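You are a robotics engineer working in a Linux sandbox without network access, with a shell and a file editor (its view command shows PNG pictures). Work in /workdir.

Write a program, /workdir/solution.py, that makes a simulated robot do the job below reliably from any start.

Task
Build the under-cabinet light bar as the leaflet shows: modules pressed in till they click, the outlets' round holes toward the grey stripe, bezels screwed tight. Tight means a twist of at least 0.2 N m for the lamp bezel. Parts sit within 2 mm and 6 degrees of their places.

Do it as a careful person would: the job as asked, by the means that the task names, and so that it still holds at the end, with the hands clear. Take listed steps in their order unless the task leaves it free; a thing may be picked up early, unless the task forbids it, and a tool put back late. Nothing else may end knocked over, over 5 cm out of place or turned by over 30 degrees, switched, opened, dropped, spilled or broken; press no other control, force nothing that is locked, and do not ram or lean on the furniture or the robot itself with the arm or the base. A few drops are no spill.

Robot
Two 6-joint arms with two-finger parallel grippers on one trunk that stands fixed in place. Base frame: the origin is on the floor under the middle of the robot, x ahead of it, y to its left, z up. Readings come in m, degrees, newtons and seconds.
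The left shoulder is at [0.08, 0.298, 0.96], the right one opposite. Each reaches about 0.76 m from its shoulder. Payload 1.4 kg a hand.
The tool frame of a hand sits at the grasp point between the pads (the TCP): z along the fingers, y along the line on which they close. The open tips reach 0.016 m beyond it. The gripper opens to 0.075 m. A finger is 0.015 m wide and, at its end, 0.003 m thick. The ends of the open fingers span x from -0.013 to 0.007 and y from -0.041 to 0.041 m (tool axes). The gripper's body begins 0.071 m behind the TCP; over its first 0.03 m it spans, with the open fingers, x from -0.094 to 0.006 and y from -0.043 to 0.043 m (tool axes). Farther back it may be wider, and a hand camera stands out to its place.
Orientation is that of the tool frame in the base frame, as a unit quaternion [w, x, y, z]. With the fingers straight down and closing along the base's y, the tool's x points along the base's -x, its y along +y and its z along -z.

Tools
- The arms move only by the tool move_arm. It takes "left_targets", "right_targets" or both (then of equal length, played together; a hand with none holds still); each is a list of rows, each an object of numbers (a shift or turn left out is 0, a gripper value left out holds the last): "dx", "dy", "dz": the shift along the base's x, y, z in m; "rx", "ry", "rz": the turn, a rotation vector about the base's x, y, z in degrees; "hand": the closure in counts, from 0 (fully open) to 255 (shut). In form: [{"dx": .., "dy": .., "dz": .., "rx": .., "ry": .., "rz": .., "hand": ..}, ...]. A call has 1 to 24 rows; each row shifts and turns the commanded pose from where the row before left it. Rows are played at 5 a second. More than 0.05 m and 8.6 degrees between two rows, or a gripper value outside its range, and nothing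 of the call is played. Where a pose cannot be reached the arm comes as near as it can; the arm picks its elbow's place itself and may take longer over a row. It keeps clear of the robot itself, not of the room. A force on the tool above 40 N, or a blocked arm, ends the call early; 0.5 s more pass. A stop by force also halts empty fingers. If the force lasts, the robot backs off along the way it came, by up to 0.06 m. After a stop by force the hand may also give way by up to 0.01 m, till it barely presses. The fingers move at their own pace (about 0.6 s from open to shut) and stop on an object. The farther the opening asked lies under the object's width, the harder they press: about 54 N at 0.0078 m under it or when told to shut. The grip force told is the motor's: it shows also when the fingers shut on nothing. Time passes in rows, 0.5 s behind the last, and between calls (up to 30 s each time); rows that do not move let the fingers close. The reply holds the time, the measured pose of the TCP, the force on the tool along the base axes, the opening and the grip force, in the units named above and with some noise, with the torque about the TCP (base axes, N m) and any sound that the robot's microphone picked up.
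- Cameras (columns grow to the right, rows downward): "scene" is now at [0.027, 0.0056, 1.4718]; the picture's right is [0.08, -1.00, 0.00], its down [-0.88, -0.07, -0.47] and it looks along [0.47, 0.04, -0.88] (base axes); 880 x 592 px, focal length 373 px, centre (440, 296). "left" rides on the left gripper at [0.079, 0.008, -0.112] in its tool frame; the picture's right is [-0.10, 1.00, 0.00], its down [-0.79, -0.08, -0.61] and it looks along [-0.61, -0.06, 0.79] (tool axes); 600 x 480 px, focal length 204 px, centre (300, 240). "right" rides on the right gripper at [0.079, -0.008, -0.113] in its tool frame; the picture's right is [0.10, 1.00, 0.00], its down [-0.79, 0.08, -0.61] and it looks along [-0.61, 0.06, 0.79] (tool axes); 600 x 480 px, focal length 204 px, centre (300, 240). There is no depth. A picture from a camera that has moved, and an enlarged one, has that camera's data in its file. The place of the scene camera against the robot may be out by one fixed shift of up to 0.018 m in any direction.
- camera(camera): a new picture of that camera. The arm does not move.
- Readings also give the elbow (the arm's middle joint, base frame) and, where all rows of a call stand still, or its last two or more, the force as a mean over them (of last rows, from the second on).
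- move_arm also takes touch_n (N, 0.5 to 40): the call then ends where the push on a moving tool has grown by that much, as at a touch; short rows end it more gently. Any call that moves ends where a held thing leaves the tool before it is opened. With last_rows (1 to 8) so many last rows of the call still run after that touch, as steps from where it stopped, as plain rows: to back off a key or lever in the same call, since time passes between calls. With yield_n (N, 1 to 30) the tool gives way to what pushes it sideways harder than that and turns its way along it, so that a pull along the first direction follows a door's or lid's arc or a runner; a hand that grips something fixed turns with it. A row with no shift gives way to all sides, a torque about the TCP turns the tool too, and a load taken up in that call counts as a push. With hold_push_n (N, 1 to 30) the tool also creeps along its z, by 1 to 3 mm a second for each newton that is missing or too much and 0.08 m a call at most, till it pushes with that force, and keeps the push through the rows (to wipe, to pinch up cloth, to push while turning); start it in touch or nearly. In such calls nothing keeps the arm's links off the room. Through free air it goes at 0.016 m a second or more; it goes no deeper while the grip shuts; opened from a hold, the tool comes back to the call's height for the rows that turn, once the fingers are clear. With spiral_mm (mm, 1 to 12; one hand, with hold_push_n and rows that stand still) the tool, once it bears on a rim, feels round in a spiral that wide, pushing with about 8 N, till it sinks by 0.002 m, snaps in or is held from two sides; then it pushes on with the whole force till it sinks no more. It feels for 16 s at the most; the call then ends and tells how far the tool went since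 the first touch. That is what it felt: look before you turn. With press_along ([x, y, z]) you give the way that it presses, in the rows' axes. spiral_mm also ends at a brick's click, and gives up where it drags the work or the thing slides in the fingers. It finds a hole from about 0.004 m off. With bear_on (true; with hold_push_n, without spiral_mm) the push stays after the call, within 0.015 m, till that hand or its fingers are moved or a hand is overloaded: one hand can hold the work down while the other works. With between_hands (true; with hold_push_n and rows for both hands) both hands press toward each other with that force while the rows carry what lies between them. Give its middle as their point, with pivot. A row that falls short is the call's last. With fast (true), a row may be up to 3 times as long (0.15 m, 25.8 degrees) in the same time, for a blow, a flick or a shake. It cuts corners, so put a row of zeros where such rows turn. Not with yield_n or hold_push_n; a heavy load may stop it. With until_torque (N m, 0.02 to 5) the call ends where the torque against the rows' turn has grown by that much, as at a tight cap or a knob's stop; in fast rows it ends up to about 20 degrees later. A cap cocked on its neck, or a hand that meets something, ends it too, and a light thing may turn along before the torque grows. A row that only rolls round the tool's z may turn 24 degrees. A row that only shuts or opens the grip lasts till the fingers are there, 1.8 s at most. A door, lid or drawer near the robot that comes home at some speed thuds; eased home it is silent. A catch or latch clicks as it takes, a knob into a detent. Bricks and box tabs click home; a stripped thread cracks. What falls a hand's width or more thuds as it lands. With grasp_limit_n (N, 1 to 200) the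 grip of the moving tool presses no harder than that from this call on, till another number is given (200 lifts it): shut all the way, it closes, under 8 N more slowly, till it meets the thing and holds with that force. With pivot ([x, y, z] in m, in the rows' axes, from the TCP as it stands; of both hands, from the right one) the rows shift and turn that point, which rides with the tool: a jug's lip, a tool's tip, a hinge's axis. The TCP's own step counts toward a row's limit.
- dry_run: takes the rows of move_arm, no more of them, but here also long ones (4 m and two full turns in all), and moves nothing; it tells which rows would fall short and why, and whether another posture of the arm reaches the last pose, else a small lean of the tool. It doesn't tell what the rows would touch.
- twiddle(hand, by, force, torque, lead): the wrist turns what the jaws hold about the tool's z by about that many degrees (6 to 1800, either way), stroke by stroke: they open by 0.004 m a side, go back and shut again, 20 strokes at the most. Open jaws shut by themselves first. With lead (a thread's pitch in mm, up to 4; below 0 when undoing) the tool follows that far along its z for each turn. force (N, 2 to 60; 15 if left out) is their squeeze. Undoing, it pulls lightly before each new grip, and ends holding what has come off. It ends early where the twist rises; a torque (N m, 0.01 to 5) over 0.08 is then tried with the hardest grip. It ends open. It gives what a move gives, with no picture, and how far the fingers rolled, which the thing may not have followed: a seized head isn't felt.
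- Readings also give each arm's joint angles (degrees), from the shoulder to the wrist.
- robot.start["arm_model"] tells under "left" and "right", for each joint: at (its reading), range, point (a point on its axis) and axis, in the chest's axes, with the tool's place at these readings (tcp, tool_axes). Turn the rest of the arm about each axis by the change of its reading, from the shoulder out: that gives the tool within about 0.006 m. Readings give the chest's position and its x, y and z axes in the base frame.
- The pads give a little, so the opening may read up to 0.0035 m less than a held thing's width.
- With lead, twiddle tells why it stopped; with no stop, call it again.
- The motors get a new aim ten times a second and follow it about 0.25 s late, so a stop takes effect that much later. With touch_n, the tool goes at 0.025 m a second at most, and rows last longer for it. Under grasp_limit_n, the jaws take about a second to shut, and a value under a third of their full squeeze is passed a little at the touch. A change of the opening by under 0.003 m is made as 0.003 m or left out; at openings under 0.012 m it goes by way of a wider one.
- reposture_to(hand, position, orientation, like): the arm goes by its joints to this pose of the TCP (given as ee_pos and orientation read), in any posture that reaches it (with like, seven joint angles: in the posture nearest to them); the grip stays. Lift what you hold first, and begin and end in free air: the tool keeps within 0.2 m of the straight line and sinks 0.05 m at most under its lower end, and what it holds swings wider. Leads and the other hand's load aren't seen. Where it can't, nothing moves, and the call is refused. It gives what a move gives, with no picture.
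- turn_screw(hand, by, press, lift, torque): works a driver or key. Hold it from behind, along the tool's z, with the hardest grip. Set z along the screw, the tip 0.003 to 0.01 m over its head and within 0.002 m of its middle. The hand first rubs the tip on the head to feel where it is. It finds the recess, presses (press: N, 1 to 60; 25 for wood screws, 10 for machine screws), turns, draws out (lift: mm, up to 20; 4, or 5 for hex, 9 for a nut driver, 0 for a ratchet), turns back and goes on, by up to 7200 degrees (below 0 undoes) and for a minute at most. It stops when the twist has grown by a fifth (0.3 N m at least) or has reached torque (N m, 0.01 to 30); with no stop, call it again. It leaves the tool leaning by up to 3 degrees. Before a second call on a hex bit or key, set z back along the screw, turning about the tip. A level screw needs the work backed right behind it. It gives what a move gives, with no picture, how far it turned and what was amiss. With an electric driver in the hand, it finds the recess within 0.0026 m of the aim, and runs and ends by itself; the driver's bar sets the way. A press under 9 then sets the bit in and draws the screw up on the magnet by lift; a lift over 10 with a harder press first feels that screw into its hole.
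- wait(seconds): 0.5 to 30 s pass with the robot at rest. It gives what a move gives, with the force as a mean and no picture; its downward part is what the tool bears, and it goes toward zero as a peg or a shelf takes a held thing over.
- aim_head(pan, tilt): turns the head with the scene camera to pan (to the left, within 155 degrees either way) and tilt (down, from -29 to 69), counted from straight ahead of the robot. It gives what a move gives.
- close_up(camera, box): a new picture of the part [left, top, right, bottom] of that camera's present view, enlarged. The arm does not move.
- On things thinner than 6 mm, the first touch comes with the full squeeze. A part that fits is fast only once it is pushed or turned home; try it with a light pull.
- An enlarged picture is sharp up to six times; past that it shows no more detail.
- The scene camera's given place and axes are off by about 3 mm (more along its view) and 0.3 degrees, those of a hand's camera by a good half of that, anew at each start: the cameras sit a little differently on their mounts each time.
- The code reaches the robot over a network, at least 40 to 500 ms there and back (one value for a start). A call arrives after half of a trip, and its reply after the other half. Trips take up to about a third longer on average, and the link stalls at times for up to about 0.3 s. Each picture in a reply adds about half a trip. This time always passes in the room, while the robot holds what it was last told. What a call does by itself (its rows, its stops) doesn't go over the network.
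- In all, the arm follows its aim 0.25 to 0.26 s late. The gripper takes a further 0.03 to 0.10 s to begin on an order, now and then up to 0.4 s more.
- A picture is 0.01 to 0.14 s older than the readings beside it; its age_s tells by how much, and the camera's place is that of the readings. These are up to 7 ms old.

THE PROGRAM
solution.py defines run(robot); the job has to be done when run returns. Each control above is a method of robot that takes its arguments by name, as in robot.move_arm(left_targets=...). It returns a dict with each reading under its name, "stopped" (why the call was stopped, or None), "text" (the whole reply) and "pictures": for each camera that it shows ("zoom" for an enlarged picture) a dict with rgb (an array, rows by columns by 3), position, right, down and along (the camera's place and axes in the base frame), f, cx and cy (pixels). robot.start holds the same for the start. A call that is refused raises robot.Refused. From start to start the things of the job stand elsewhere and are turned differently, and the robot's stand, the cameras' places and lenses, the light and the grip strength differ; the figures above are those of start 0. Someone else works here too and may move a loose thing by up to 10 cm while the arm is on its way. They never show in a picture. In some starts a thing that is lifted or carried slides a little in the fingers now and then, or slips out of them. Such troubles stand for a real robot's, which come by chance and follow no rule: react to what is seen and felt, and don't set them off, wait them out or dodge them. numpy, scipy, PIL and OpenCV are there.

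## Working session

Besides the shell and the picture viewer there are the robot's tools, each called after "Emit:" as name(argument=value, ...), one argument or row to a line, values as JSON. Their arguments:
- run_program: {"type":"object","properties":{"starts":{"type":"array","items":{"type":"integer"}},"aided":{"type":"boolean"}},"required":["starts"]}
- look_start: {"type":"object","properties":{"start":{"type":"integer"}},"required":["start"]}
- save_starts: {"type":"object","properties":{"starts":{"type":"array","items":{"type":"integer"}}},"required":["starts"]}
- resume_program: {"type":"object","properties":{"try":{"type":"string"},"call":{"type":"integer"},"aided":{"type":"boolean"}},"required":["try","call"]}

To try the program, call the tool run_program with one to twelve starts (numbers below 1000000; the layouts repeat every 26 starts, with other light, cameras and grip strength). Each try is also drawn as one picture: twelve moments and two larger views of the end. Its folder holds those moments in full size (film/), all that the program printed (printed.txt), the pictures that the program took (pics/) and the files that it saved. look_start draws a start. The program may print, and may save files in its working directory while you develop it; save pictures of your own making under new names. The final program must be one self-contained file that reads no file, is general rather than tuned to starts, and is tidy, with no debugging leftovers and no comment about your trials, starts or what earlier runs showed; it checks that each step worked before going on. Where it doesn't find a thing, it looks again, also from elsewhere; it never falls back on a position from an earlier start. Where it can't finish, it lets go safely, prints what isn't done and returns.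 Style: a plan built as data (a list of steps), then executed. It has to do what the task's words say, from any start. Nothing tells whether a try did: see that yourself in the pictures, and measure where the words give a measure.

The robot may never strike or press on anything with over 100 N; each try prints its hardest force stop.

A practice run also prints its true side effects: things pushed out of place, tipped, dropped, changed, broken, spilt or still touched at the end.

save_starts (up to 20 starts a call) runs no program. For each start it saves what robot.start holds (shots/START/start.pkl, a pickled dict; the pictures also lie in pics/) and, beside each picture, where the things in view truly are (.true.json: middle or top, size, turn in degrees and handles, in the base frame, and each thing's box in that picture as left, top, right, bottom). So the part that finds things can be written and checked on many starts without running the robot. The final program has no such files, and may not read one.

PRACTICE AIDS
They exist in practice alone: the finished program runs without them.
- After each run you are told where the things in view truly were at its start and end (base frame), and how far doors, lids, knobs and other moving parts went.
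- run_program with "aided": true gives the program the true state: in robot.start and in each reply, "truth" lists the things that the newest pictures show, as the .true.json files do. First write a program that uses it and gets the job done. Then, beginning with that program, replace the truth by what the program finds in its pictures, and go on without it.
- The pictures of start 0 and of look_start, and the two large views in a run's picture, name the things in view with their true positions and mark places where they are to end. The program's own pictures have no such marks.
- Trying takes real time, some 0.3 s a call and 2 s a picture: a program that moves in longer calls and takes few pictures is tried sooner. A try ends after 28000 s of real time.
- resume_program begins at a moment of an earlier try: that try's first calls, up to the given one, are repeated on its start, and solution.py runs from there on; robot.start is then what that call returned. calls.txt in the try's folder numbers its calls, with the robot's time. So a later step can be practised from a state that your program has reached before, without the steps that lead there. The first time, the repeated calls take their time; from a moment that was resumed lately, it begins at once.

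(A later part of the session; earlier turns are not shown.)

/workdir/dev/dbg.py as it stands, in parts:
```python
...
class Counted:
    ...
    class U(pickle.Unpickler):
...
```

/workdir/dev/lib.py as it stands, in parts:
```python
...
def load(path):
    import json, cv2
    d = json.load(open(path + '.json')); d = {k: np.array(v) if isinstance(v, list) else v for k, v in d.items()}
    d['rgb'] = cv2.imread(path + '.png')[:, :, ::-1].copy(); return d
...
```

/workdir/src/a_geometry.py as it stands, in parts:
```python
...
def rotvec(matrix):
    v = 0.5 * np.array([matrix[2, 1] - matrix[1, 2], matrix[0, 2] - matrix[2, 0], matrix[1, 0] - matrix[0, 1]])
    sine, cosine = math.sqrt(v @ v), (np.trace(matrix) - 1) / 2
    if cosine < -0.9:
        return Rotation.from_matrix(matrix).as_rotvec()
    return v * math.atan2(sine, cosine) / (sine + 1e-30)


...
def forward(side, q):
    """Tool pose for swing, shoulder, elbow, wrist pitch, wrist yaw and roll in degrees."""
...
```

```bash
cd /workdir && cat src/e_arm.py dev/load.py dev/dbg.py dev/exp.py solution.py
```

```text
# ---------------------------------------------------------------- arms

FRICTION_LEAD = np.array([0.36, 1.4, 0.7, 0.68, 0.66, 0.58])
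PARK_JOINTS = {"left": np.array([55.0, 10, 90, 75, 0, 0]), "right": np.array([-55.0, 10, 90, 75, 0, 0])}
OPEN = 75 * MM


def read_pose(reply, side):
    w, x, y, z = reply[side + "_orientation"]
    return frame(reply[side + "_ee_pos"], Rotation.from_quat([x, y, z, w]).as_matrix())


def counts(gap):
    return float(np.clip(255 * (1 - gap / OPEN), 0, 255))


class Arm:
    """Moves one arm to true poses, leading each joint by its friction."""

    def __init__(self, robot, tracker, side):
        self.robot, self.tracker, self.side = robot, tracker, side
        self.q = joints(side, read_pose(robot.start, side))
        self.aim, self.lag = self.q.copy(), np.zeros(6)
        self.reply, self.gap = robot.start, robot.start[side + "_finger_gap"]
        model, eye = robot.start["arm_model"][side], Picture(side, robot.start["pictures"][side])
        chest = frame(robot.start["chest position"], np.array(robot.start["chest axes"]).T)
        u, _, vt = np.linalg.svd(np.array(model["tool_axes"]).T)
        tracker.mounts[side] = inverse(chest @ frame(model["tcp"], u @ vt)) @ eye.read

    def pose(self):
        return self.tracker.tool(self.side, self.q, self.lag)

    def wanted(self, pose, lag=None):
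        """The joint readings at which the tool truly has this pose."""
        true = joints(self.side, pose)
        return true - self.tracker.offsets(self.side, true, self.lag if lag is None else lag)

    def note(self, reply):
        q = joints(self.side, read_pose(reply, self.side))
        travel = q - self.q
        self.tracker.arm_moved(self.side, np.maximum(abs(travel) - 0.1, 0))
        self.q, self.reply, self.gap = q, reply, reply[self.side + "_finger_gap"]

    def line(self, pose, start=None, step=25 * MM):
        """Joint readings along a straight way."""
        start = self.pose() if start is None else start
        shift, spin = pose[:3, 3] - start[:3, 3], rotvec(pose[:3, :3] @ start[:3, :3].T)
        n = max(1, math.ceil(norm(shift) / step), math.ceil(norm(spin) / (5 * DEG)))
        return [self.wanted(frame(start[:3, 3] + shift * k / n, rot(spin * k / n) @ start[:3, :3]))
                for k in range(1, n + 1)]

    def sweep(self, goal, start=None):
        """Joint readings along a way on which all joints turn evenly."""
        start = self.q if start is None else start
        for n in itertools.count(1):
            path = [start + (goal - start) * k / n for k in range(n + 1)]
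            if all(self._steps(a, b) <= 1 for a, b in zip(path, path[1:])):
                return path[1:]

    def _steps(self, a, b):
        a, b = forward(self.side, a), forward(self.side, b)
        return max(norm(b[:3, 3] - a[:3, 3]) / 0.045, norm(rotvec(b[:3, :3] @ a[:3, :3].T)) / (8 * DEG))

    def rows(self, path, lead=1.0):
        """Rows for a way of joint readings; the commanded pose is taken to follow them."""
        rows, last = [], self.q
        for q in path:
            moving = np.clip(abs(q - last) / 0.15, 0, 1)
            self.lag = self.lag + moving * (np.sign(q - last) - self.lag)
            aim = q + lead * self.lag * FRICTION_LEAD
            aim[2] = max(aim[2], 3.0)
            rows += self.rows_to(aim)
            last = q
        return rows

    def rows_to(self, aim):
        rows = []
        for q in self.sweep(aim, self.aim):
            a, b = forward(self.side, self.aim), forward(self.side, q)
            values = np.r_[b[:3, 3] - a[:3, 3], rotvec(b[:3, :3] @ a[:3, :3].T) / DEG]
            rows.append(dict(zip(("dx", "dy", "dz", "rx", "ry", "rz"), map(float, values))))
            self.aim = q
        return rows

    def play(self, rows, **options):
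        for first in range(0, len(rows), 24):
            self.note(self.robot.move_arm(**{self.side + "_targets": rows[first:first + 24]}, **options))
            if self.reply["stopped"]:
                self.aim = self.q + np.clip(self.aim - self.q, -FRICTION_LEAD, FRICTION_LEAD)
                break
        return self.reply

    def follow(self, path, rest=2, **options):
        before = self.q
        self.play(self.rows(path) + [{}] * rest, **options)
        return self.reply

    def go(self, pose, step=25 * MM, **options):
        return self.follow(self.line(pose, step=step), **options)

    def grip(self, gap, **options):
        return self.play([{"hand": counts(gap)}], **options)

    def picture(self, around=None, radius=None):
        """The hand camera's whole view, or an enlarged one round a point in the camera's axes."""
        if around is None:
            data = self.robot.camera(camera=self.side)["pictures"][self.side]
        else:
            data = enlarge(self.robot, self.side, around, radius)
        picture = Picture(self.side, data)
        q = joints(self.side, picture.read @ inverse(self.tracker.mounts[self.side]))
        picture.hand = (q, self.lag.copy(), self.gap)
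        return picture


def enlarge(robot, camera, point, radius):
    whole = robot.start["pictures"][camera]
    size = np.array(np.shape(whole["rgb"])[1::-1])
    middle = np.array([whole["cx"], whole["cy"]]) + whole["f"] * point[:2] / point[2]
    half = size / size[1] * np.clip(whole["f"] * radius / point[2], size[1] / 12, size[1] / 2.2)
    middle = np.clip(middle, half + 0.01, size - half - 0.01)
    return robot.close_up(camera=camera, box=[float(v) for v in np.r_[middle - half, middle + half]])["pictures"]["zoom"]


def move_both(left, right, left_path, right_path, rest=2):
    rows = [left.rows(left_path), right.rows(right_path)]
    count = max(map(len, rows)) + rest
    rows = [own + [{}] * (count - len(own)) for own in rows]
    for first in range(0, count, 24):
        reply = left.robot.move_arm(left_targets=rows[0][first:first + 24], right_targets=rows[1][first:first + 24])
        left.note(reply)
        right.note(reply)
import glob as _g
for _f in sorted(_g.glob('/workdir/src/[a-z]_*.py')) + ['/workdir/dev/dbg.py']:
    exec(compile(open(_f).read(), _f, 'exec'))
"""development helpers, exec'd after the sources"""
import pickle, os, time, glob
np.set_printoptions(suppress=True, linewidth=200, precision=2)
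def overlay(tr, picture, whats, up=1.5):
    im = cv2.resize(picture.rgb[:, :, ::-1], None, fx=up, fy=up, interpolation=cv2.INTER_CUBIC)
    for what in whats:
        e = tr.edges(picture, what)
        for u, v in picture.project(e[:, :3]) * up - 0.5:
            cv2.circle(im, (int(u * 16), int(v * 16)), 14, (255, 0, 255) if what == 'part' else (0, 160, 0), -1, cv2.LINE_AA, 4)
    return im
_count = [0]
def dump(tr, pictures, whats, tag):
    _count[0] += 1
    os.makedirs('fits', exist_ok=True)
    cv2.imwrite('fits/%03d_%s.jpg' % (_count[0], tag), np.hstack([overlay(tr, p, whats) for p in pictures]), [1, 85])
def say(A, tag=''):
    r, s = A.reply, A.side
    extra = [l for l in r['text'].split('\n') if not l.startswith(('left_', 'right_', 'chest', 'head', 'time_s', 'left joints', 'right joints', 'truth'))]
    print('%-8s t%.0f' % (tag, r['time_s']), 'p', (A.pose()[:3, 3] * 1000).round(1), 'aim-q', (A.aim - A.q).round(1), 'F', np.round(r.get(s + '_mean force', r[s + '_ft_force']), 0), 'T', r[s + '_ft_torque'], 'g%.1f' % (1000 * A.gap), *[e[:300] for e in extra])
def rel(T):
    return np.r_[T[:3, 3] * 1000, rotvec(T[:3, :3]) / DEG].round(2)
class Counted:
    def __init__(self, robot, n=0): self.__dict__.update(robot=robot, n=n)
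    def __getattr__(self, k):
        v = getattr(self.robot, k)
        if not callable(v) or k == 'Refused': return v
        def call(**a):
            self.__dict__['n'] += 1
            return v(**a)
        return call
def ckpt(cell, name):
    r = cell.robot; cell.robot = None
    for a in cell.arms.values(): a.robot = None; a.reply = {k: v for k, v in a.reply.items() if k != 'pictures'}
    start = r.start
    pickle.dump((cell.__dict__, {s: a.__dict__ for s, a in cell.arms.items()}, start), open('ck_%s.pkl' % name, 'wb')) if False else None
    state = dict(n=r.n, start=start, tracker=dict(cell.tracker.__dict__), arms={s: {k: v for k, v in a.__dict__.items() if k not in ('robot', 'tracker')} for s, a in cell.arms.items()},
                 cell={k: v for k, v in cell.__dict__.items() if k not in ('robot', 'tracker', 'arms')})
    import io
    class P(pickle.Pickler):
        def persistent_id(self, o):
            if isinstance(o, Shape):
                for k, s in SHAPES.items():
                    if s is o: return ('shape', k)
            if type(o).__name__ in ('Part', 'Place', 'Grasp'): return ('obj', type(o).__name__, id(o), o.__dict__)
    with open('ck_%s.pkl' % name, 'wb') as f: P(f).dump(state)
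    cell.robot = r
    for a in cell.arms.values(): a.robot = r
    print('CKPT', name, 'call', r.n)
def restore(robot, path, Cell):
    memo = {}
    class U(pickle.Unpickler):
        def persistent_load(self, p):
            if p[0] == 'shape': return SHAPES[p[1]]
            if p[2] not in memo: memo[p[2]] = object.__new__(globals()[p[1]]); memo[p[2]].__dict__.update(p[3])
            return memo[p[2]]
    state = U(open(path, 'rb')).load()
    r = Counted(robot, state['n']); r.__dict__['start'] = state['start']
    cell = Cell(r); cell.__dict__.update(state['cell']); cell.tracker.__dict__.update(state['tracker'])
    for s, a in cell.arms.items(): a.__dict__.update(state['arms'][s])
    return cell
def truth(robot, *names, camera='scene'):
    for t in robot.camera(camera=camera).get('truth', []):
        if any(n in t['name'] for n in names): print('   T', t['name'], t['centre'], t['size'], t['yaw'], t['tilt'], t['foot_top_z'], {k: v for k, v in t.items() if k not in ('name', 'centre', 'size', 'yaw', 'tilt', 'foot_top_z', 'box')})
def quiet():
    """keeps the tool's reply short: the log goes to out.txt"""
    import sys
    sys.stdout = open('out.txt', 'w', buffering=1)
import sys; sys.path.insert(0, '/workdir/dev'); import fit0
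TIP = np.array([7, 0, 15.5]) * MM
VIEWS = [(0.45, 0.16, 0.88, -10, 15), (0.56, 0.16, 0.88, -20, 38), (0.50, 0.18, 0.87, 40, 15), (0.47, 0.20, 0.87, -85, 20), (0.36, 0.17, 0.87, -30, 25), (0.46, 0.16, 0.86, -20, 0)]
HIGH = dict(lamp=20.7, reflector=11, lens=12, bezel=39, outlet=32, usb=32, switch=35, cover=30)
class Exp:
    def __init__(self, robot):
        self.robot = robot; self.tracker = Tracker(); self.arms = {s: Arm(robot, self.tracker, s) for s in SIDES}
    def begin(self):
        L, R = self.arms.values(); tr = self.tracker
        self.robot.aim_head(pan=4, tilt=56)
        move_both(L, R, L.sweep(PARK_JOINTS['left']), R.sweep(PARK_JOINTS['right']))
        r = self.robot.camera(camera='scene'); sc = r['pictures']['scene']; self.truth = r.get('truth')
        tr.state[BAR_STATE] = fit0.find_housing({k: np.array(v) for k, v in sc.items()}) * [1000, 1000, 1]
        tr.fit([Picture('scene', sc)], {'bar': 0})
        for k, (x, y, z, head, tilt) in enumerate(VIEWS):
            move_both(L, R, *[A.sweep(A.wanted(frame((x, y * s, z), attitude(head * s, tilt)))) for A, s in ((L, 1), (R, -1))], rest=3)
            for A in (L, R):
                p = A.picture(); q = tr.fit([p], {'bar': 25 if k < 3 else 8}, np.arange(-6, 7, 2) if k < 2 else (0,)); print('%.2f' % q['bar'], end=' ')
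        print(tr.state[BAR_STATE])
        move_both(L, R, L.sweep(PARK_JOINTS['left']), R.sweep(PARK_JOINTS['right']))
    def look(self, A, tag, radius=0.04, span=6, bar=True, whole=True):
        tr = self.tracker; pics = [A.picture()] if whole else []
        probe = Picture.__new__(Picture); probe.camera = A.side; probe.hand = (A.q, A.lag, A.gap)
        if whole and bar: q0 = tr.fit(pics, {'bar': 6})
        pics.append(A.picture(apply(tr.seen(probe, 'part'), [0, 0, 0.008]), radius))
        spans = {'bar': 0, 'part': span} if bar else {'part': span}
        q = tr.fit(pics, spans); dump(tr, pics, spans, tag)
        pickle.dump([(p.camera, p.rgb, p.f, p.centre, p.read, p.hand, tr.seen(p, 'part'), tr.seen(p, 'bar'), tr.seen(p, 'hand')) for p in pics], open('fits/%03d_%s.pkl' % (_count[0], tag), 'wb'))
        print('  look', tag, {k: round(float(v), 2) for k, v in q.items()}, 'part', tr.state[PART_STATE], 'sd', np.sqrt(np.diag(tr.cov)[PART_STATE]), 'bar', tr.state[BAR_STATE])
        return q
    def travel(self, A, pose, high=0.86):
        here = A.pose(); path = A.line(raised(here, high - here[2, 3])) if here[2, 3] < high - 0.01 else [A.q]
        top = raised(pose, max(0, high - pose[2, 3]))
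        path += A.sweep(A.wanted(top), path[-1]) + A.line(pose, top, 15 * MM)
        A.follow(path, rest=3)
    def pick(self, A, kind, x, y, yaw, head, tilt, height, force=200, opening=None):
        tr = self.tracker; R = attitude(head, tilt)
        def grasp():
            c = tr.part()[:3, 3]; h = head
            if kind in ('outlet', 'usb', 'switch', 'cover'): h = head + wrap(yaw_of(tr.part()) - head, 90)
            R = attitude(h, tilt)
            return frame(np.r_[c[:2], TABLE_Z] + turn(2, h) @ [(-7 + min(tilt, 30) / 8) * MM, 0, height * MM] - R @ TIP, R)
        tr.follow(SHAPES[kind], upright(x, y, TABLE_Z, yaw), [6, 6, 0.1, 0, 0, 5])
        width = dict(cover=16, outlet=35, usb=35, switch=35, bezel=56).get(kind, 39)
        A.grip(min(OPEN, (opening or width + 16) * MM))
        self.travel(A, raised(grasp(), (HIGH[kind] - height + 20) * MM))
        self.look(A, kind + '_hover', span=15, radius=0.055 if kind == 'cover' else 0.04)
        A.go(raised(grasp(), (HIGH[kind] - height + 5) * MM), step=8 * MM)
        print('  err', (A.pose()[:3, 3] - raised(grasp(), (HIGH[kind] - height + 5) * MM)[:3, 3]) * 1000)
        A.go(grasp(), step=5 * MM, rest=3); say(A, 'down')
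        self.look(A, kind + '_down', span=3, whole=False, bar=False)
        for k in range(3):
            e = (A.pose()[:3, 3] - grasp()[:3, 3]) * 1000; print('  err', e)
            if abs(e[2]) < 1.2 and norm(e[:2]) < 3: break
            A.go(grasp())
        A.play([{'hand': 255}] + [{}] * 2, grasp_limit_n=force); say(A, 'shut')
        held = inverse(A.pose()) @ tr.part(); held[1, 3] = 0
        tr.follow(SHAPES[kind], held, [1.5, 1.5, 1.5, 1.5, 1.5, 1.5], A.side)
        A.go(raised(A.pose(), 0.04), step=12 * MM); say(A, 'lifted')
        self.look(A, kind + '_held', span=4, whole=False, bar=False, radius=0.05 if kind == 'cover' else 0.032)
    def target(self, A, place, head=None, up=0.0):
        """tool pose that puts the held part at place (bar frame)"""
        tr = self.tracker; goal = raised(tr.bar() @ place, up * MM); T = goal @ inverse(tr.part())
        if head is not None:
            y = T[:3, 1]; h = math.atan2(-y[0], y[1]) / DEG
            T = goal @ frame(rotation=turn(2, head - h)) @ inverse(tr.part())
        return T
    def miss(self, A, place):
        tr = self.tracker
        return rel(inverse(tr.bar() @ place) @ A.pose() @ tr.part())
    def release(self, A, by=8, up=0.04):
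        A.follow([A.q], rest=0) if False else None
        A.play(A.rows_to(A.q + np.clip(A.aim - A.q, -0.5 * FRICTION_LEAD, 0.5 * FRICTION_LEAD)) + [{}])
        A.play([{'hand': counts(min(OPEN, A.gap + (by + 1.5) * MM))}]); say(A, 'open')
        tr = self.tracker; tr.follow(tr.shape, A.pose() @ tr.part(), [1.5] * 6)
        A.go(raised(A.pose(), up), step=8 * MM)
    def profile(self, A, name):
        B = self.arms['right' if A.side == 'left' else 'left']; s = 1 if A.side == 'left' else -1; tr = self.tracker
        tilt = math.acos(-tr.part()[2, 2]) / DEG
        if tilt > 90: tilt = 180 - tilt
        A.follow(A.sweep(A.wanted(frame((0.46, 0.06 * s, 0.93), attitude(0, tilt)))))
        B.play([{'hand': 0}]); B.follow(B.sweep(B.wanted(frame((0.40, -0.05 * s, 0.91), attitude(70 * s, 53)))), rest=4)
        out = []
        for dz in (0, 0.10):
            if dz: A.go(raised(A.pose(), dz), rest=3)
            probe = Picture.__new__(Picture); probe.camera = B.side; probe.hand = (B.q, B.lag, B.gap)
            C = inverse(tr.camera(probe)) @ A.pose() @ tr.part()
            p = B.picture(apply(C, [0, 0, 0.012]), 0.02); cv2.imwrite('prof_%s_%d.png' % (name, dz * 100), p.rgb[:, :, ::-1])
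            out.append((p.rgb, p.f, p.centre, C))
        pickle.dump(out, open('prof_%s.pkl' % name, 'wb'))
        B.follow(B.sweep(PARK_JOINTS[B.side]))
    def over(self, A, place, head, up, span=2):
        self.travel(A, self.target(A, place, head, up + 13), high=0.88); self.look(A, 'over', span=span, radius=0.05); print('miss', self.miss(A, place))
        A.go(self.target(A, place, head, up), step=4 * MM, rest=3); print('miss', self.miss(A, place))
exec(open('/workdir/dev/load.py').read()); exec(open('/workdir/dev/exp.py').read())
def run(robot):
    quiet()
    c = restore(robot, '/workdir/runs/010_start0/ck_cal.pkl', Exp); A = c.arms['left']; tr = c.tracker
    log = []
    def rec(tag):
        say(A, tag); log.append((tag, A.q.copy(), A.aim.copy(), A.reply.get('left_mean force', A.reply['left_ft_force']), A.reply['left_ft_torque']))
    A.grip(0); R = attitude(0, 20)
    at = lambda z: frame(np.array([0.44, 0.335, TABLE_Z + z * MM]) - R @ TIP, R)
    c.travel(A, at(20)); A.go(at(5), step=4 * MM); rec('above')
    base = A.aim.copy(); B = forward('left', base)
    def cmd(d, **k): A.play(A.rows_to(joints('left', shifted(B, np.array(d) * MM))) + [{}] * 3, **k); rec(str(d))
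    for d in [(0, 0, -10), (0, 0, -20), (0, 0, -30), (-10, 0, -30), (-20, 0, -30), (10, 0, -30), (0, 10, -30), (0, -10, -30), (0, 0, -30), (0, 0, -10), (0, 0, 40)]: cmd(d)
    for name, k in (('push10', dict(hold_push_n=10, press_along=[0, 0, -1])), ('push20', dict(hold_push_n=20, press_along=[0, 0, -1])), ('spiral', dict(hold_push_n=10, spiral_mm=4, press_along=[0, 0, -1]))):
        A.lag[:] = 0; A.aim = joints('left', shifted(B, (0, 0, 0.04)))
        cmd((0, 0, 0)); A.play([{}] * 15, **k); rec(name); A.note(c.robot.wait(seconds=1.5)); rec('wait')
        cmd((0, 0, 40))
        e = forward('left', A.q)[:3, 3] - forward('left', log[11][1])[:3, 3]; print('   offset', e * 1000)
        c.robot.move_arm(left_targets=[dict(zip(('dx', 'dy', 'dz'), map(float, -e / 2)))] * 2)
    pickle.dump(log, open('log.pkl', 'wb'))
```

```bash
cd /workdir && cat dev/fit0.py && ls runs runs/012_start0 runs/012_start0/fits runs/005_start0/pics shots/0 shots/0/pics
```

```text
from lib import *
import cv2
from scipy.ndimage import map_coordinates
def seg(a, b, step=0.002, trim=0.001):
    a, b = np.array(a, float), np.array(b, float); L = np.linalg.norm(b - a); t = (b - a) / L
    s = np.linspace(trim, L - trim, max(2, int(L / step)))
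    return a + s[:, None] * t, np.tile(t, (len(s), 1))
def rect(cx, cy, hx, hy, z, step=0.002):
    c = [(cx - hx, cy - hy, z), (cx + hx, cy - hy, z), (cx + hx, cy + hy, z), (cx - hx, cy + hy, z)]
    return cat([seg(c[i], c[(i + 1) % 4], step) for i in range(4)])
def circ(cx, cy, r, z, n=60):
    a = np.arange(n) * 2 * np.pi / n
    return np.c_[cx + r * np.cos(a), cy + r * np.sin(a), np.full(n, z)], np.c_[-np.sin(a), np.cos(a), np.zeros(n)]
def cat(L): return tuple(np.concatenate(x) for x in zip(*L))
def gray(pic, s=0.7): return cv2.GaussianBlur(pic['rgb'].astype(np.float32).mean(2), (0, 0), s)
FMASK = None
def finger_mask(pic, base):
    """open fingers of the left camera, from the dark blob"""
    poly = np.array([[245, 210], [150, 310], [200, 380], [235, 480], [385, 480], [465, 315], [352, 202], [352, 305], [300, 305], [300, 332], [252, 332]], float)
    if base == 'right': poly = np.array([[247, 203], [135, 315], [215, 480], [365, 480], [445, 320], [357, 212], [352, 330]], float)
    poly = (poly - [300, 240]) * pic['f'] / 204.1 + [pic['cx'], pic['cy']]
    m = np.zeros(pic['rgb'].shape[:2], np.uint8); cv2.fillPoly(m, [poly.round().astype(np.int32)], 1)
    k = int(4 * pic['f'] / 204) * 2 + 1
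    return cv2.dilate(m, np.ones((k, k), np.uint8))
def measure(pic, G, P, T, pol, rng, mask=None, thr=3.0):
    uv = proj(pic, P); t = proj(pic, P + 1e-4 * T) - uv; t /= np.linalg.norm(t, axis=1)[:, None] + 1e-12
    n = np.c_[t[:, 1], -t[:, 0]]
    h, w = G.shape; z = (P - pic['position']) @ pic['along']
    ok = (z > 0.02) & (uv[:, 0] > 4) & (uv[:, 0] < w - 4) & (uv[:, 1] > 4) & (uv[:, 1] < h - 4)
    if mask is not None: ok[ok] = mask[uv[ok, 1].astype(int), uv[ok, 0].astype(int)] == 0
    s = np.arange(-rng - 1, rng + 1.01, 0.5)
    Q = uv[:, None] + s[None, :, None] * n[:, None] - 0.5
    prof = sum(map_coordinates(G, [(Q + k * t[:, None])[..., 1], (Q + k * t[:, None])[..., 0]], order=1, mode='nearest') for k in (-1, 0, 1)) / 3
    g = prof[:, 2:] - prof[:, :-2]; s = s[1:-1]
    g = np.where(pol[:, None] == 0, np.abs(g), g * pol[:, None])
    sc = g * np.exp(-0.5 * (s / (rng * 0.8)) ** 2)
    pk = (g[:, 1:-1] >= g[:, :-2]) & (g[:, 1:-1] >= g[:, 2:])
    k = np.argmax(np.where(pk, sc[:, 1:-1], -1), 1) + 1; i = np.arange(len(k))
    a, b, c = g[i, k - 1], g[i, k], g[i, k + 1]
    off = s[k] + 0.5 * np.clip(0.5 * (a - c) / np.minimum(a - 2 * b + c, -1e-6), -1, 1)
    return ok & (b > thr) & pk[i, k - 1], uv + off[:, None] * n, n, ok
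def moved(pic, x):
    R = rv(x[3:6]); q = dict(pic); q['position'] = pic['position'] + x[:3]
    for k in ('right', 'down', 'along'): q[k] = R @ pic[k]
    return q
def housing(d=None):
    D = dict(L=0.215, W=0.04, p1=0.062, p2=0.110, px=0.0172, py=0.0143, s=0.172, ri=0.020, hc=0.006); D.update(d or {})
    E = [rect(0, 0, D['W'], D['L'], 0, 0.004)]; pol = [np.full(len(E[-1][0]), 1)]
    for y in (D['p1'], D['p2'], -D['p1'], -D['p2']):
        E.append(rect(0, y, D['px'], D['py'], 0, 0.00203)); pol.append(np.full(len(E[-1][0]), -1))
    for y in (D['s'], 0, -D['s']):
        E.append(circ(0, y, D['ri'], D['hc'], 48)); pol.append(np.full(48, -1))
    return cat(E) + (np.concatenate(pol),)
def draw(pic, P, ok=None, im=None, col=(255, 0, 255), up=1):
    if im is None: im = cv2.resize(pic['rgb'], None, fx=up, fy=up, interpolation=cv2.INTER_CUBIC)
    uv = proj(pic, P) * up - 0.5
    for k, (u, v) in enumerate(uv):
        if abs(u) < 5000 and abs(v) < 5000: cv2.circle(im, (int(u * 16), int(v * 16)), 16, col if ok is None or ok[k] else (0, 255, 255), -1, cv2.LINE_AA, 4)
    return im
def fit_cam(pics, masks, P, T, pol, x=None, rngs=(25, 15, 10, 6, 4, 3, 2, 2)):
    from scipy.optimize import least_squares
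    x = np.zeros(6) if x is None else x; Gs = [gray(p) for p in pics]
    for rng in rngs:
        use = range(len(pics)) if rng <= 4 else [0]
        M = [measure(moved(pics[i], x), Gs[i], P, T, pol, rng * (1 if i == 0 else 1.5), masks[i], 8) for i in use]
        def res(x): return np.concatenate([((proj(moved(pics[i], x), P[m[0]]) - m[1][m[0]]) * m[2][m[0]]).sum(1) for i, m in zip(use, M)] + [x[:3] / 0.01, x[3:] / 0.05])
        x = least_squares(res, x, loss='cauchy', f_scale=max(0.3, rng / 6), x_scale=[1e-3] * 3 + [1e-2] * 3).x
    return x, M, res(x)[:-6]
def find_housing(pic):
    from scipy.optimize import least_squares
    im = rectify(pic, [0.55, 0.05, 0.772], [0, -1, 0], [-1, 0, 0], 500, 200, 0.002).astype(np.float32).min(2)
    t = np.zeros((50, 225), np.float32); t[5:45, 5:220] = 1
    for y in (62, 110, -62, -110): t[16:34, int(112.5 + y / 2 - 7):int(112.5 + y / 2 + 7)] = 0
    for y in (0, 172, -172): cv2.circle(t, (int(112 + y / 2), 24), 10, 0, -1)
    s = cv2.matchTemplate(im, t, cv2.TM_CCOEFF_NORMED); j, i = np.unravel_index(s.argmax(), s.shape)
    x = np.array([0.55 - (j + 25 - 100) * 0.002, 0.05 - (i + 112.5 - 250) * 0.002, 0.0])
    P, T, pol = housing(HD); G = gray(pic)
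    f = lambda x, P: P @ rz(x[2]).T + [x[0], x[1], 0.772]
    for rng in (4, 3, 2):
        m = measure(pic, G, f(x, P), T, pol, rng)
        x = least_squares(lambda x: ((proj(pic, f(x, P[m[0]])) - m[1][m[0]]) * m[2][m[0]]).sum(1), x, loss='cauchy', f_scale=0.5, x_scale=[1e-3, 1e-3, 0.1]).x
    return x
HD = dict(px=0.0175, py=0.0145, hc=0.0058)
def coarse(pic, P, T, pol, mask, span=7):
    G = gray(pic, 2.0); gx = cv2.Sobel(G, cv2.CV_32F, 1, 0) / 8; gy = cv2.Sobel(G, cv2.CV_32F, 0, 1) / 8
    m = np.hypot(gx, gy); k = (mask == 0) / (m + 5); gx *= k; gy *= k
    best = (-1e9, None); c = P[np.argmin(np.linalg.norm(P - pic['position'] - 0.17 * pic['along'], axis=1))]
    sh = np.array([(a, b) for a in range(-30, 31, 3) for b in range(-30, 31, 3)])
    for a in np.arange(-span, span + 1, 2):
        q = moved(pic, np.r_[0, 0, 0, pic['along'] * np.radians(a)])
        uv = proj(q, P); t = proj(q, P + 1e-4 * T) - uv; t /= np.linalg.norm(t, axis=1)[:, None]; n = np.c_[t[:, 1], -t[:, 0]] * pol[:, None]
        ok = ((P - q['position']) @ q['along'] > 0.03) & (abs(uv[:, 0] - 300) < 265) & (abs(uv[:, 1] - 240) < 205)
        U = (uv[ok][None] + sh[:, None]).astype(int)
        sc = (gx[U[..., 1], U[..., 0]] * n[ok, 0] + gy[U[..., 1], U[..., 0]] * n[ok, 1]).sum(1)
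        i = sc.argmax()
        if sc[i] > best[0]:
            d = np.linalg.norm(c - pic['position']); best = (sc[i], np.r_[-(q['right'] * sh[i, 0] + q['down'] * sh[i, 1]) / pic['f'] * ((c - pic['position']) @ pic['along']), pic['along'] * np.radians(a)])
    return best[1]
runs:
002_start0
003_start3
004_start0
005_start0
005_start1
005_start10
005_start11
005_start2
005_start3
005_start4
005_start5
005_start6
005_start7
005_start8
005_start9
006_start0
007_start0
007_start11
007_start8
008_start0
009_start0
009_start1
009_start2
010_start0
011_start0
012_start0
013_start0
014_start0

runs/005_start0/pics:
000_left.json
000_left.png
000_right.json
000_right.png
000_scene.json
000_scene.png
003_scene.json
003_scene.png
004_zoom.json
004_zoom.png
005_zoom.json
005_zoom.png
006_zoom.json
006_zoom.png
007_zoom.json
007_zoom.png

runs/012_start0:
calls.txt
ck_bezel_held.pkl
ck_bezel_on.pkl
ck_bezel_over.pkl
ck_lens_held.pkl
ck_lens_on.pkl
ck_lens_over.pkl
ck_reflector_held.pkl
ck_reflector_on.pkl
ck_reflector_over.pkl
film
film.png
fits
pics
printed.txt
prof_bezel.pkl
prof_bezel_0.png
prof_bezel_10.png
prof_lens.pkl
prof_lens_0.png
prof_lens_10.png
prof_reflector.pkl
prof_reflector_0.png
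prof_reflector_10.png
solution.py

runs/012_start0/fits:
001_lamp_set.jpg
001_lamp_set.pkl
002_reflector_hover.jpg
002_reflector_hover.pkl
003_reflector_down.jpg
003_reflector_down.pkl
004_reflector_held.jpg
004_reflector_held.pkl
005_over.jpg
005_over.pkl
006_in.jpg
006_in.pkl
007_set.jpg
007_set.pkl
008_lens_hover.jpg
008_lens_hover.pkl
009_lens_down.jpg
009_lens_down.pkl
010_lens_held.jpg
010_lens_held.pkl
011_over.jpg
011_over.pkl
012_in.jpg
012_in.pkl
013_set.jpg
013_set.pkl
014_bezel_hover.jpg
014_bezel_hover.pkl
015_bezel_down.jpg
015_bezel_down.pkl
016_bezel_held.jpg
016_bezel_held.pkl
017_over.jpg
017_over.pkl
018_in.jpg
018_in.pkl

shots/0:
pics
start.pkl

shots/0/pics:
000_left.json
000_left.png
000_left.true.json
000_right.json
000_right.png
000_right.true.json
000_scene.json
000_scene.png
000_scene.true.json
```

View /workdir/start0/pics/000_scene.png

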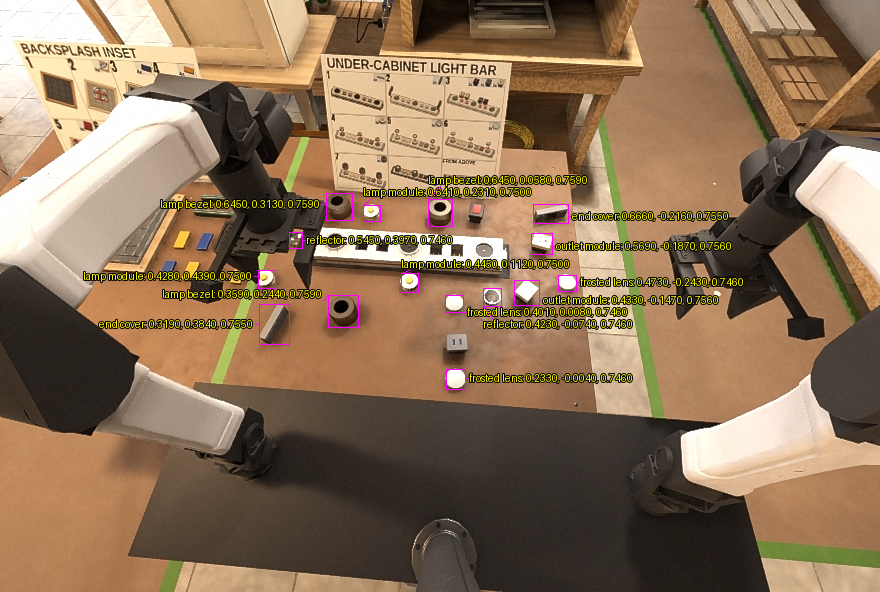

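```bash
cd /workdir && cat dev/sheet.py && python dev/sheet.py /tmp/a.png 2 880 runs/005_start0/pics/004_zoom.png runs/005_start0/pics/005_zoom.png runs/005_start0/pics/006_zoom.png runs/005_start0/pics/007_zoom.png && python dev/sheet.py /tmp/b.png 2 900 runs/012_start0/fits/002*.jpg runs/012_start0/fits/005*.jpg runs/012_start0/fits/008*.jpg runs/012_start0/fits/011*.jpg runs/012_start0/fits/014*.jpg runs/012_start0/fits/017*.jpg; cat runs/005_start0/solution.py | head -40
```

```text
import sys, cv2, numpy as np
def sheet(ims, out, cols=2, w=None):
    ims=[cv2.imread(i) if isinstance(i,str) else i for i in ims]
    W=w or max(i.shape[1] for i in ims)
    ims=[cv2.resize(i,(W,int(i.shape[0]*W/i.shape[1])),interpolation=cv2.INTER_AREA) if w else i for i in ims]
    H=max(i.shape[0] for i in ims)
    rows=(len(ims)+cols-1)//cols
    m=np.zeros((rows*H,cols*W,3),np.uint8)
    for k,i in enumerate(ims): m[k//cols*H:k//cols*H+i.shape[0],k%cols*W:k%cols*W+i.shape[1]]=i
    cv2.imwrite(out,m)
if __name__=='__main__':
    sheet(sys.argv[4:],sys.argv[1],int(sys.argv[2]),int(sys.argv[3]) or None)
import sys; sys.path.insert(0, '/workdir/dev')
from lib import *
def run(robot):
    L, R = park(robot)
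    r = robot.aim_head(pan=4, tilt=56)
    pic = robot.camera(camera='scene')['pictures']['scene']
    for (x0, x1) in [(0.5, 0.82), (0.19, 0.53)]:
        for (y0, y1) in [(0.02, 0.52), (-0.44, 0.06)]:
            uv = proj(pic, [[x, y, z] for x in (x0, x1) for y in (y0, y1) for z in (0.74, 0.78)])
            box = [int(uv[:, 0].min()), int(uv[:, 1].min()), int(uv[:, 0].max()), int(uv[:, 1].max())]
            r = robot.close_up(camera='scene', box=box); print(box, r['text'])
```

View /tmp/a.png

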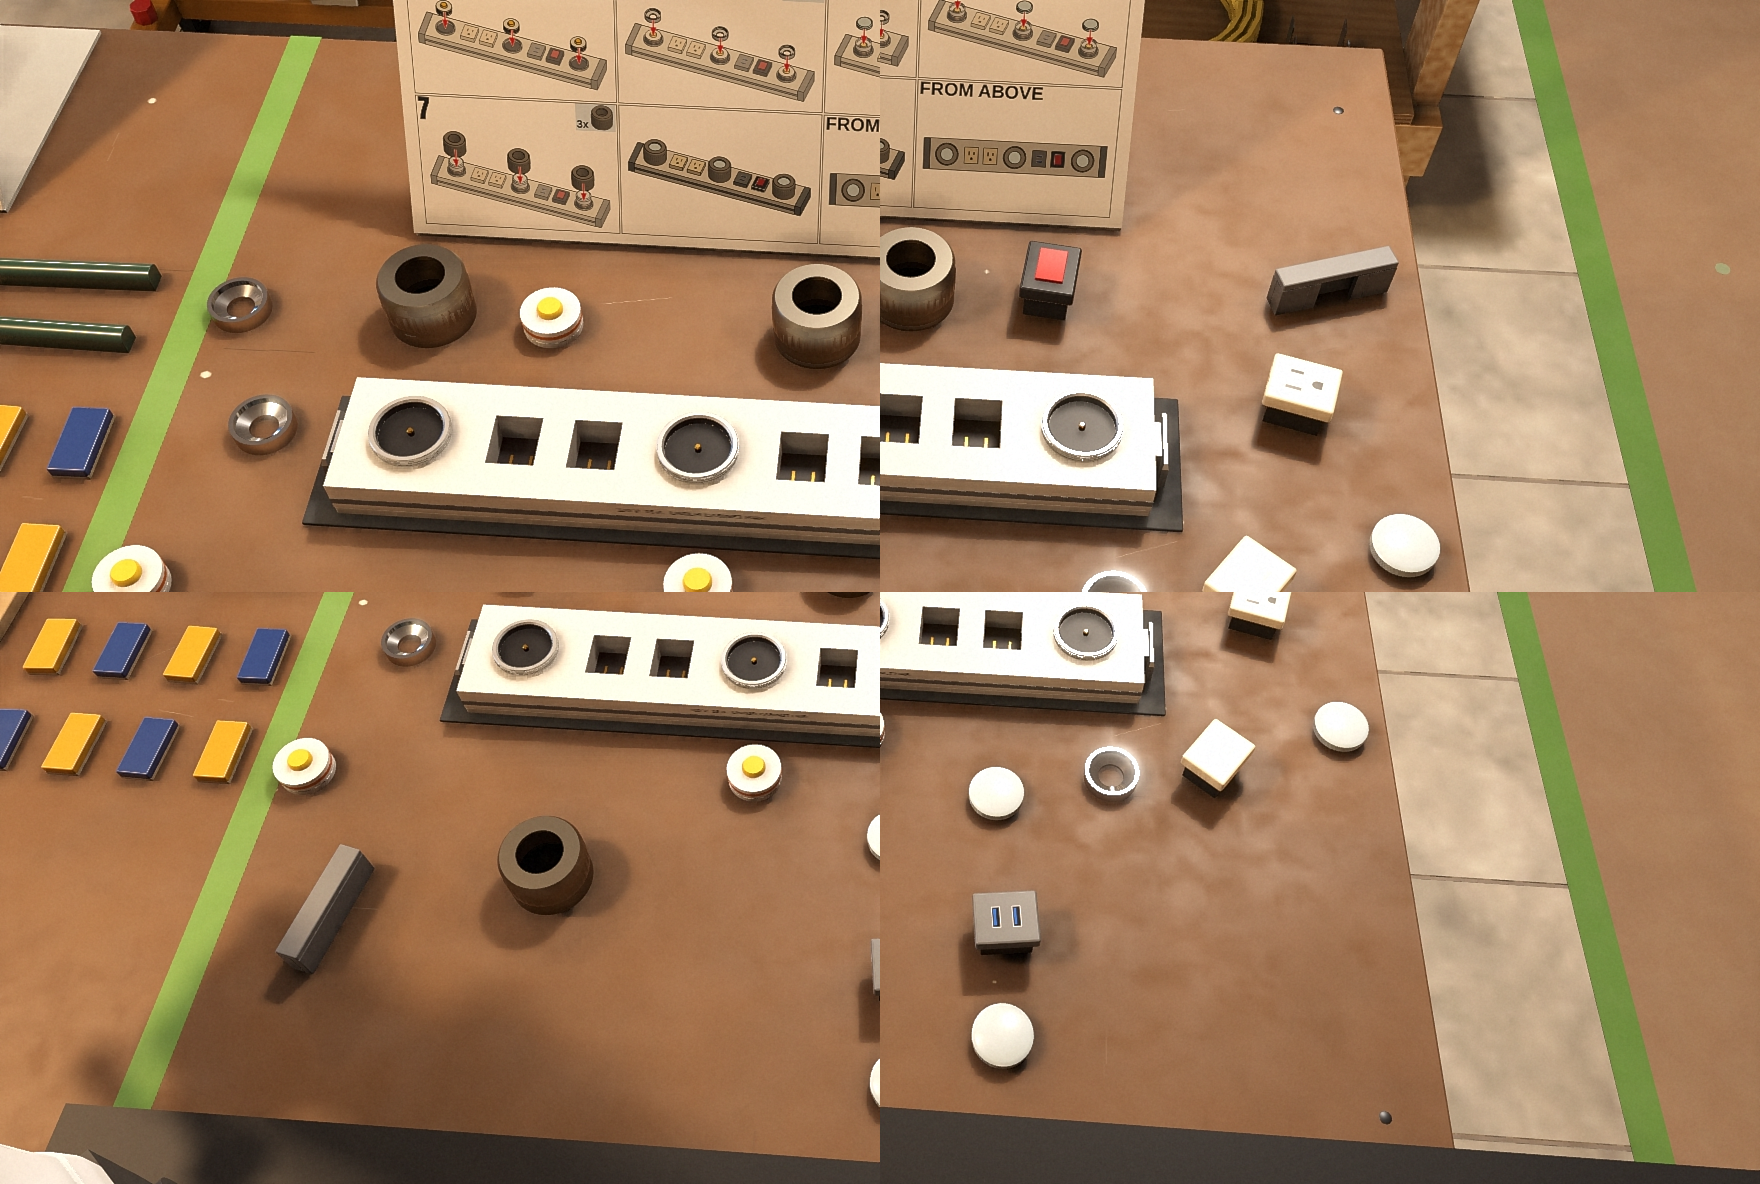

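View /tmp/b.png

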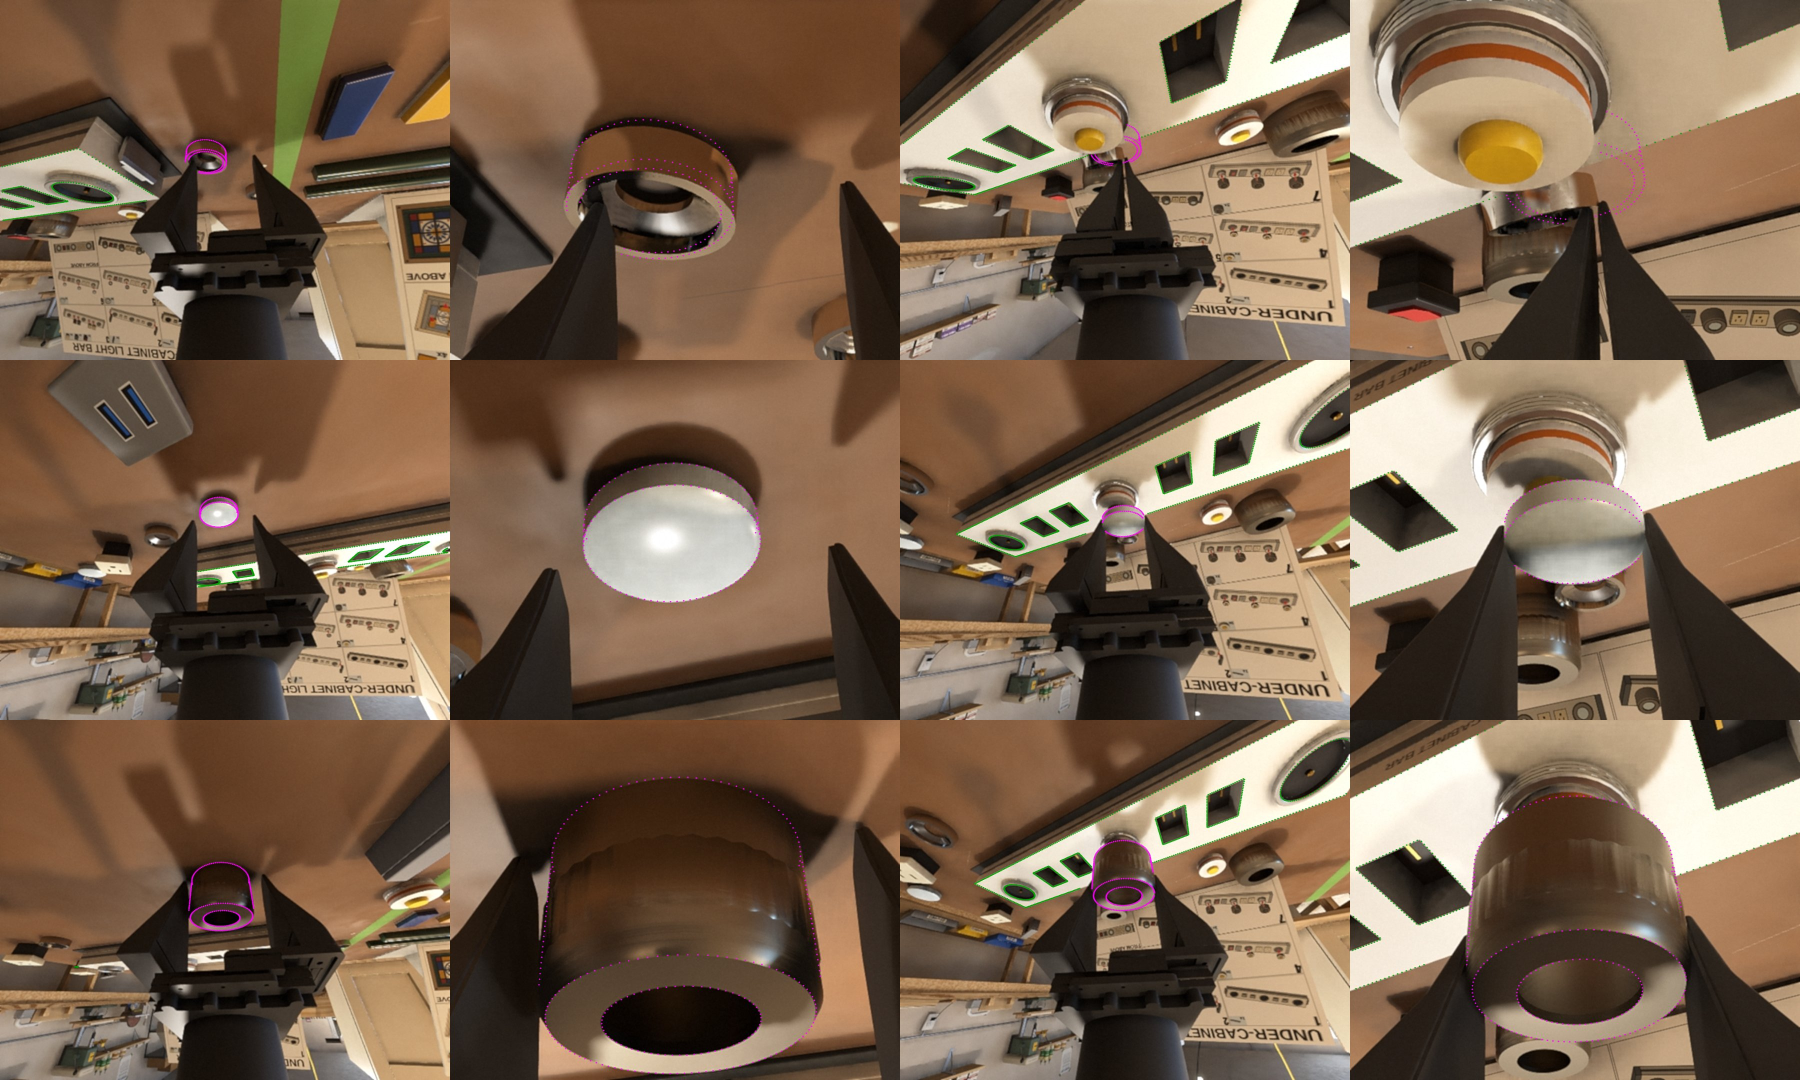

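```bash
cd /workdir && cat > /tmp/k.py <<'E'
exec(open('/workdir/dev/load.py').read())
log = pickle.load(open('/workdir/runs/014_start0/log.pkl','rb'))
def jac(side,q):
    T=forward(side,q); J=np.zeros((6,6))
    for k in range(6):
        d=np.zeros(6); d[k]=0.01; U=forward(side,q+d)
        J[:,k]=np.r_[U[:3,3]-T[:3,3], rotvec(U[:3,:3]@T[:3,:3].T)]/(0.01*DEG)
    return J
D=[];TT=[]
for tag,q,aim,F,T in log[:12]:
    tau=jac('left',q).T@np.r_[F,T]; print('%-16s'%tag, (aim-q).round(2), tau.round(2), np.round(F,1), (forward('left',q)[:3,3]*1000).round(1)); D.append(aim-q); TT.append(tau)
D=np.array(D);TT=np.array(TT)
for k in range(6):
    p=np.polyfit(D[:,k],TT[:,k],1); print(k,p,np.std(np.polyval(p,D[:,k])-TT[:,k]))
E
python /tmp/k.py; sed -n 1,60p runs/009_start0/solution.py
```

```text
above            [-0.03  0.98  0.84 -0.68  0.1   0.46] [ 0.11 -1.11 -0.89 -0.23 -0.02 -0.03] [0.8 0.3 2.8] [437.  334.6 758.9]
(0, 0, -10)      [-0.11  2.13  0.79 -1.65  0.06  0.39] [-0.07 -2.62 -1.21  0.02  0.03 -0.02] [-1.  -0.3  8.1] [436.9 335.1 755.2]
(0, 0, -20)      [-0.09  3.7   1.08 -3.64  0.08  0.4 ] [ 0.09 -4.22 -1.32  0.47  0.   -0.04] [-3.7 -0.2 14.2] [436.9 335.  754.7]
(0, 0, -30)      [-0.03  5.36  1.08 -5.29  0.08  0.35] [ 0.08 -6.47 -1.48  1.06  0.02 -0.01] [-7.5 -0.4 22.6] [436.8 334.6 753.9]
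(-10, 0, -30)    [ 0.01  4.81  2.23 -4.61  0.1   0.54] [-0.08 -7.41 -3.29  0.01  0.08 -0.06] [-3.4 -0.6 23.2] [436.4 335.4 754.2]
(-20, 0, -30)    [ 0.11  4.73  2.12 -2.29  0.16  0.71] [-0.12 -7.13 -3.45 -0.34  0.12 -0.04] [-2.6 -0.6 21.9] [435.2 335.8 754.2]
(10, 0, -30)     [-0.21  5.82  0.19 -6.29 -0.05  0.26] [ 0.12 -6.68 -0.25  2.12  0.03 -0.1 ] [-11.8  -0.9  25.5] [437.6 334.5 754. ]
(0, 10, -30)     [ 0.44  4.95  2.09 -6.79 -1.08  1.56] [-0.58 -7.62 -3.14  0.37  0.45 -0.28] [-3.7 -2.2 24.1] [437.2 337.4 754.5]
(0, -10, -30)    [-1.05  5.    1.95 -6.28  0.34 -0.97] [ 0.77 -7.7  -3.24  0.28 -0.28  0.12] [-4.1  1.8 24.3] [437.3 333.  754.1]
(0, 0, -30)      [ 0.13  5.09  1.64 -5.98  0.74  0.38] [-0.11 -7.42 -2.65  0.62  0.08 -0.07] [-5.2 -0.9 24.3] [437.  335.5 753.8]
(0, 0, -10)      [ 0.14  1.85  1.5  -2.6   0.74  0.4 ] [-0.09 -4.29 -2.58 -0.4   0.03 -0.05] [ 0.4 -0.3 12.1] [437.1 335.4 755.4]
(0, 0, 40)       [ 0.11 -1.15 -0.5   0.62  0.46  0.47] [-0.19  0.72  0.13 -0.2   0.02 -0.09] [ 1.1 -0.7 -2.7] [425.7 333.5 781.5]
0 [-0.83 -0.05] 0.08643106606047453
1 [-1.26 -0.64] 0.8441810659064628
2 [-1.46 -0.12] 0.27140828849010007
3 [-0.19 -0.4 ] 0.5211864797954288
4 [-0.23  0.08] 0.11672378688071613
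5 [-0.15  0.01] 0.036939648858428605
import sys; sys.path.insert(0, '/workdir/dev')
from fit0 import *
import pickle
def run(robot):
    L, R = park(robot)
    log = []
    def rec(tag):
        q = ik('left', *pose(L.r, 'left'))[0]; qc = ik('left', L.cp, L.cR)[0]
        log.append((tag, L.r['time_s'], q, qc, pose(L.r, 'left')[0], L.cp.copy(), np.array(L.r['left_joint angles']), L.r.get('left_mean force', L.r['left_ft_force']), L.r['left_ft_torque']))
    L.swing([0.53, 0.1, 0.86], orient(-10, 22), settle=3); rec('start')
    print(L.r['text'])
    for k in range(3): L.r = robot.wait(seconds=2); rec('wait')
    q = ik('left', L.cp, L.cR)[0]
    steps = np.array([0.1, 0.3, 0.3, 0.2, 0.2, 0.2])
    for sg, n in ((1, 14), (-1, 20), (1, 20)):
        for k in range(n):
            q = q + sg * steps * [1, -1, 1, 1, 1, 1]
            L.play(L.rows([fk('left', q)]) + [{}] * 2); rec('step')
        for k in range(2): L.r = robot.wait(seconds=2); rec('wait')
    pickle.dump(log, open('log.pkl', 'wb'))
```

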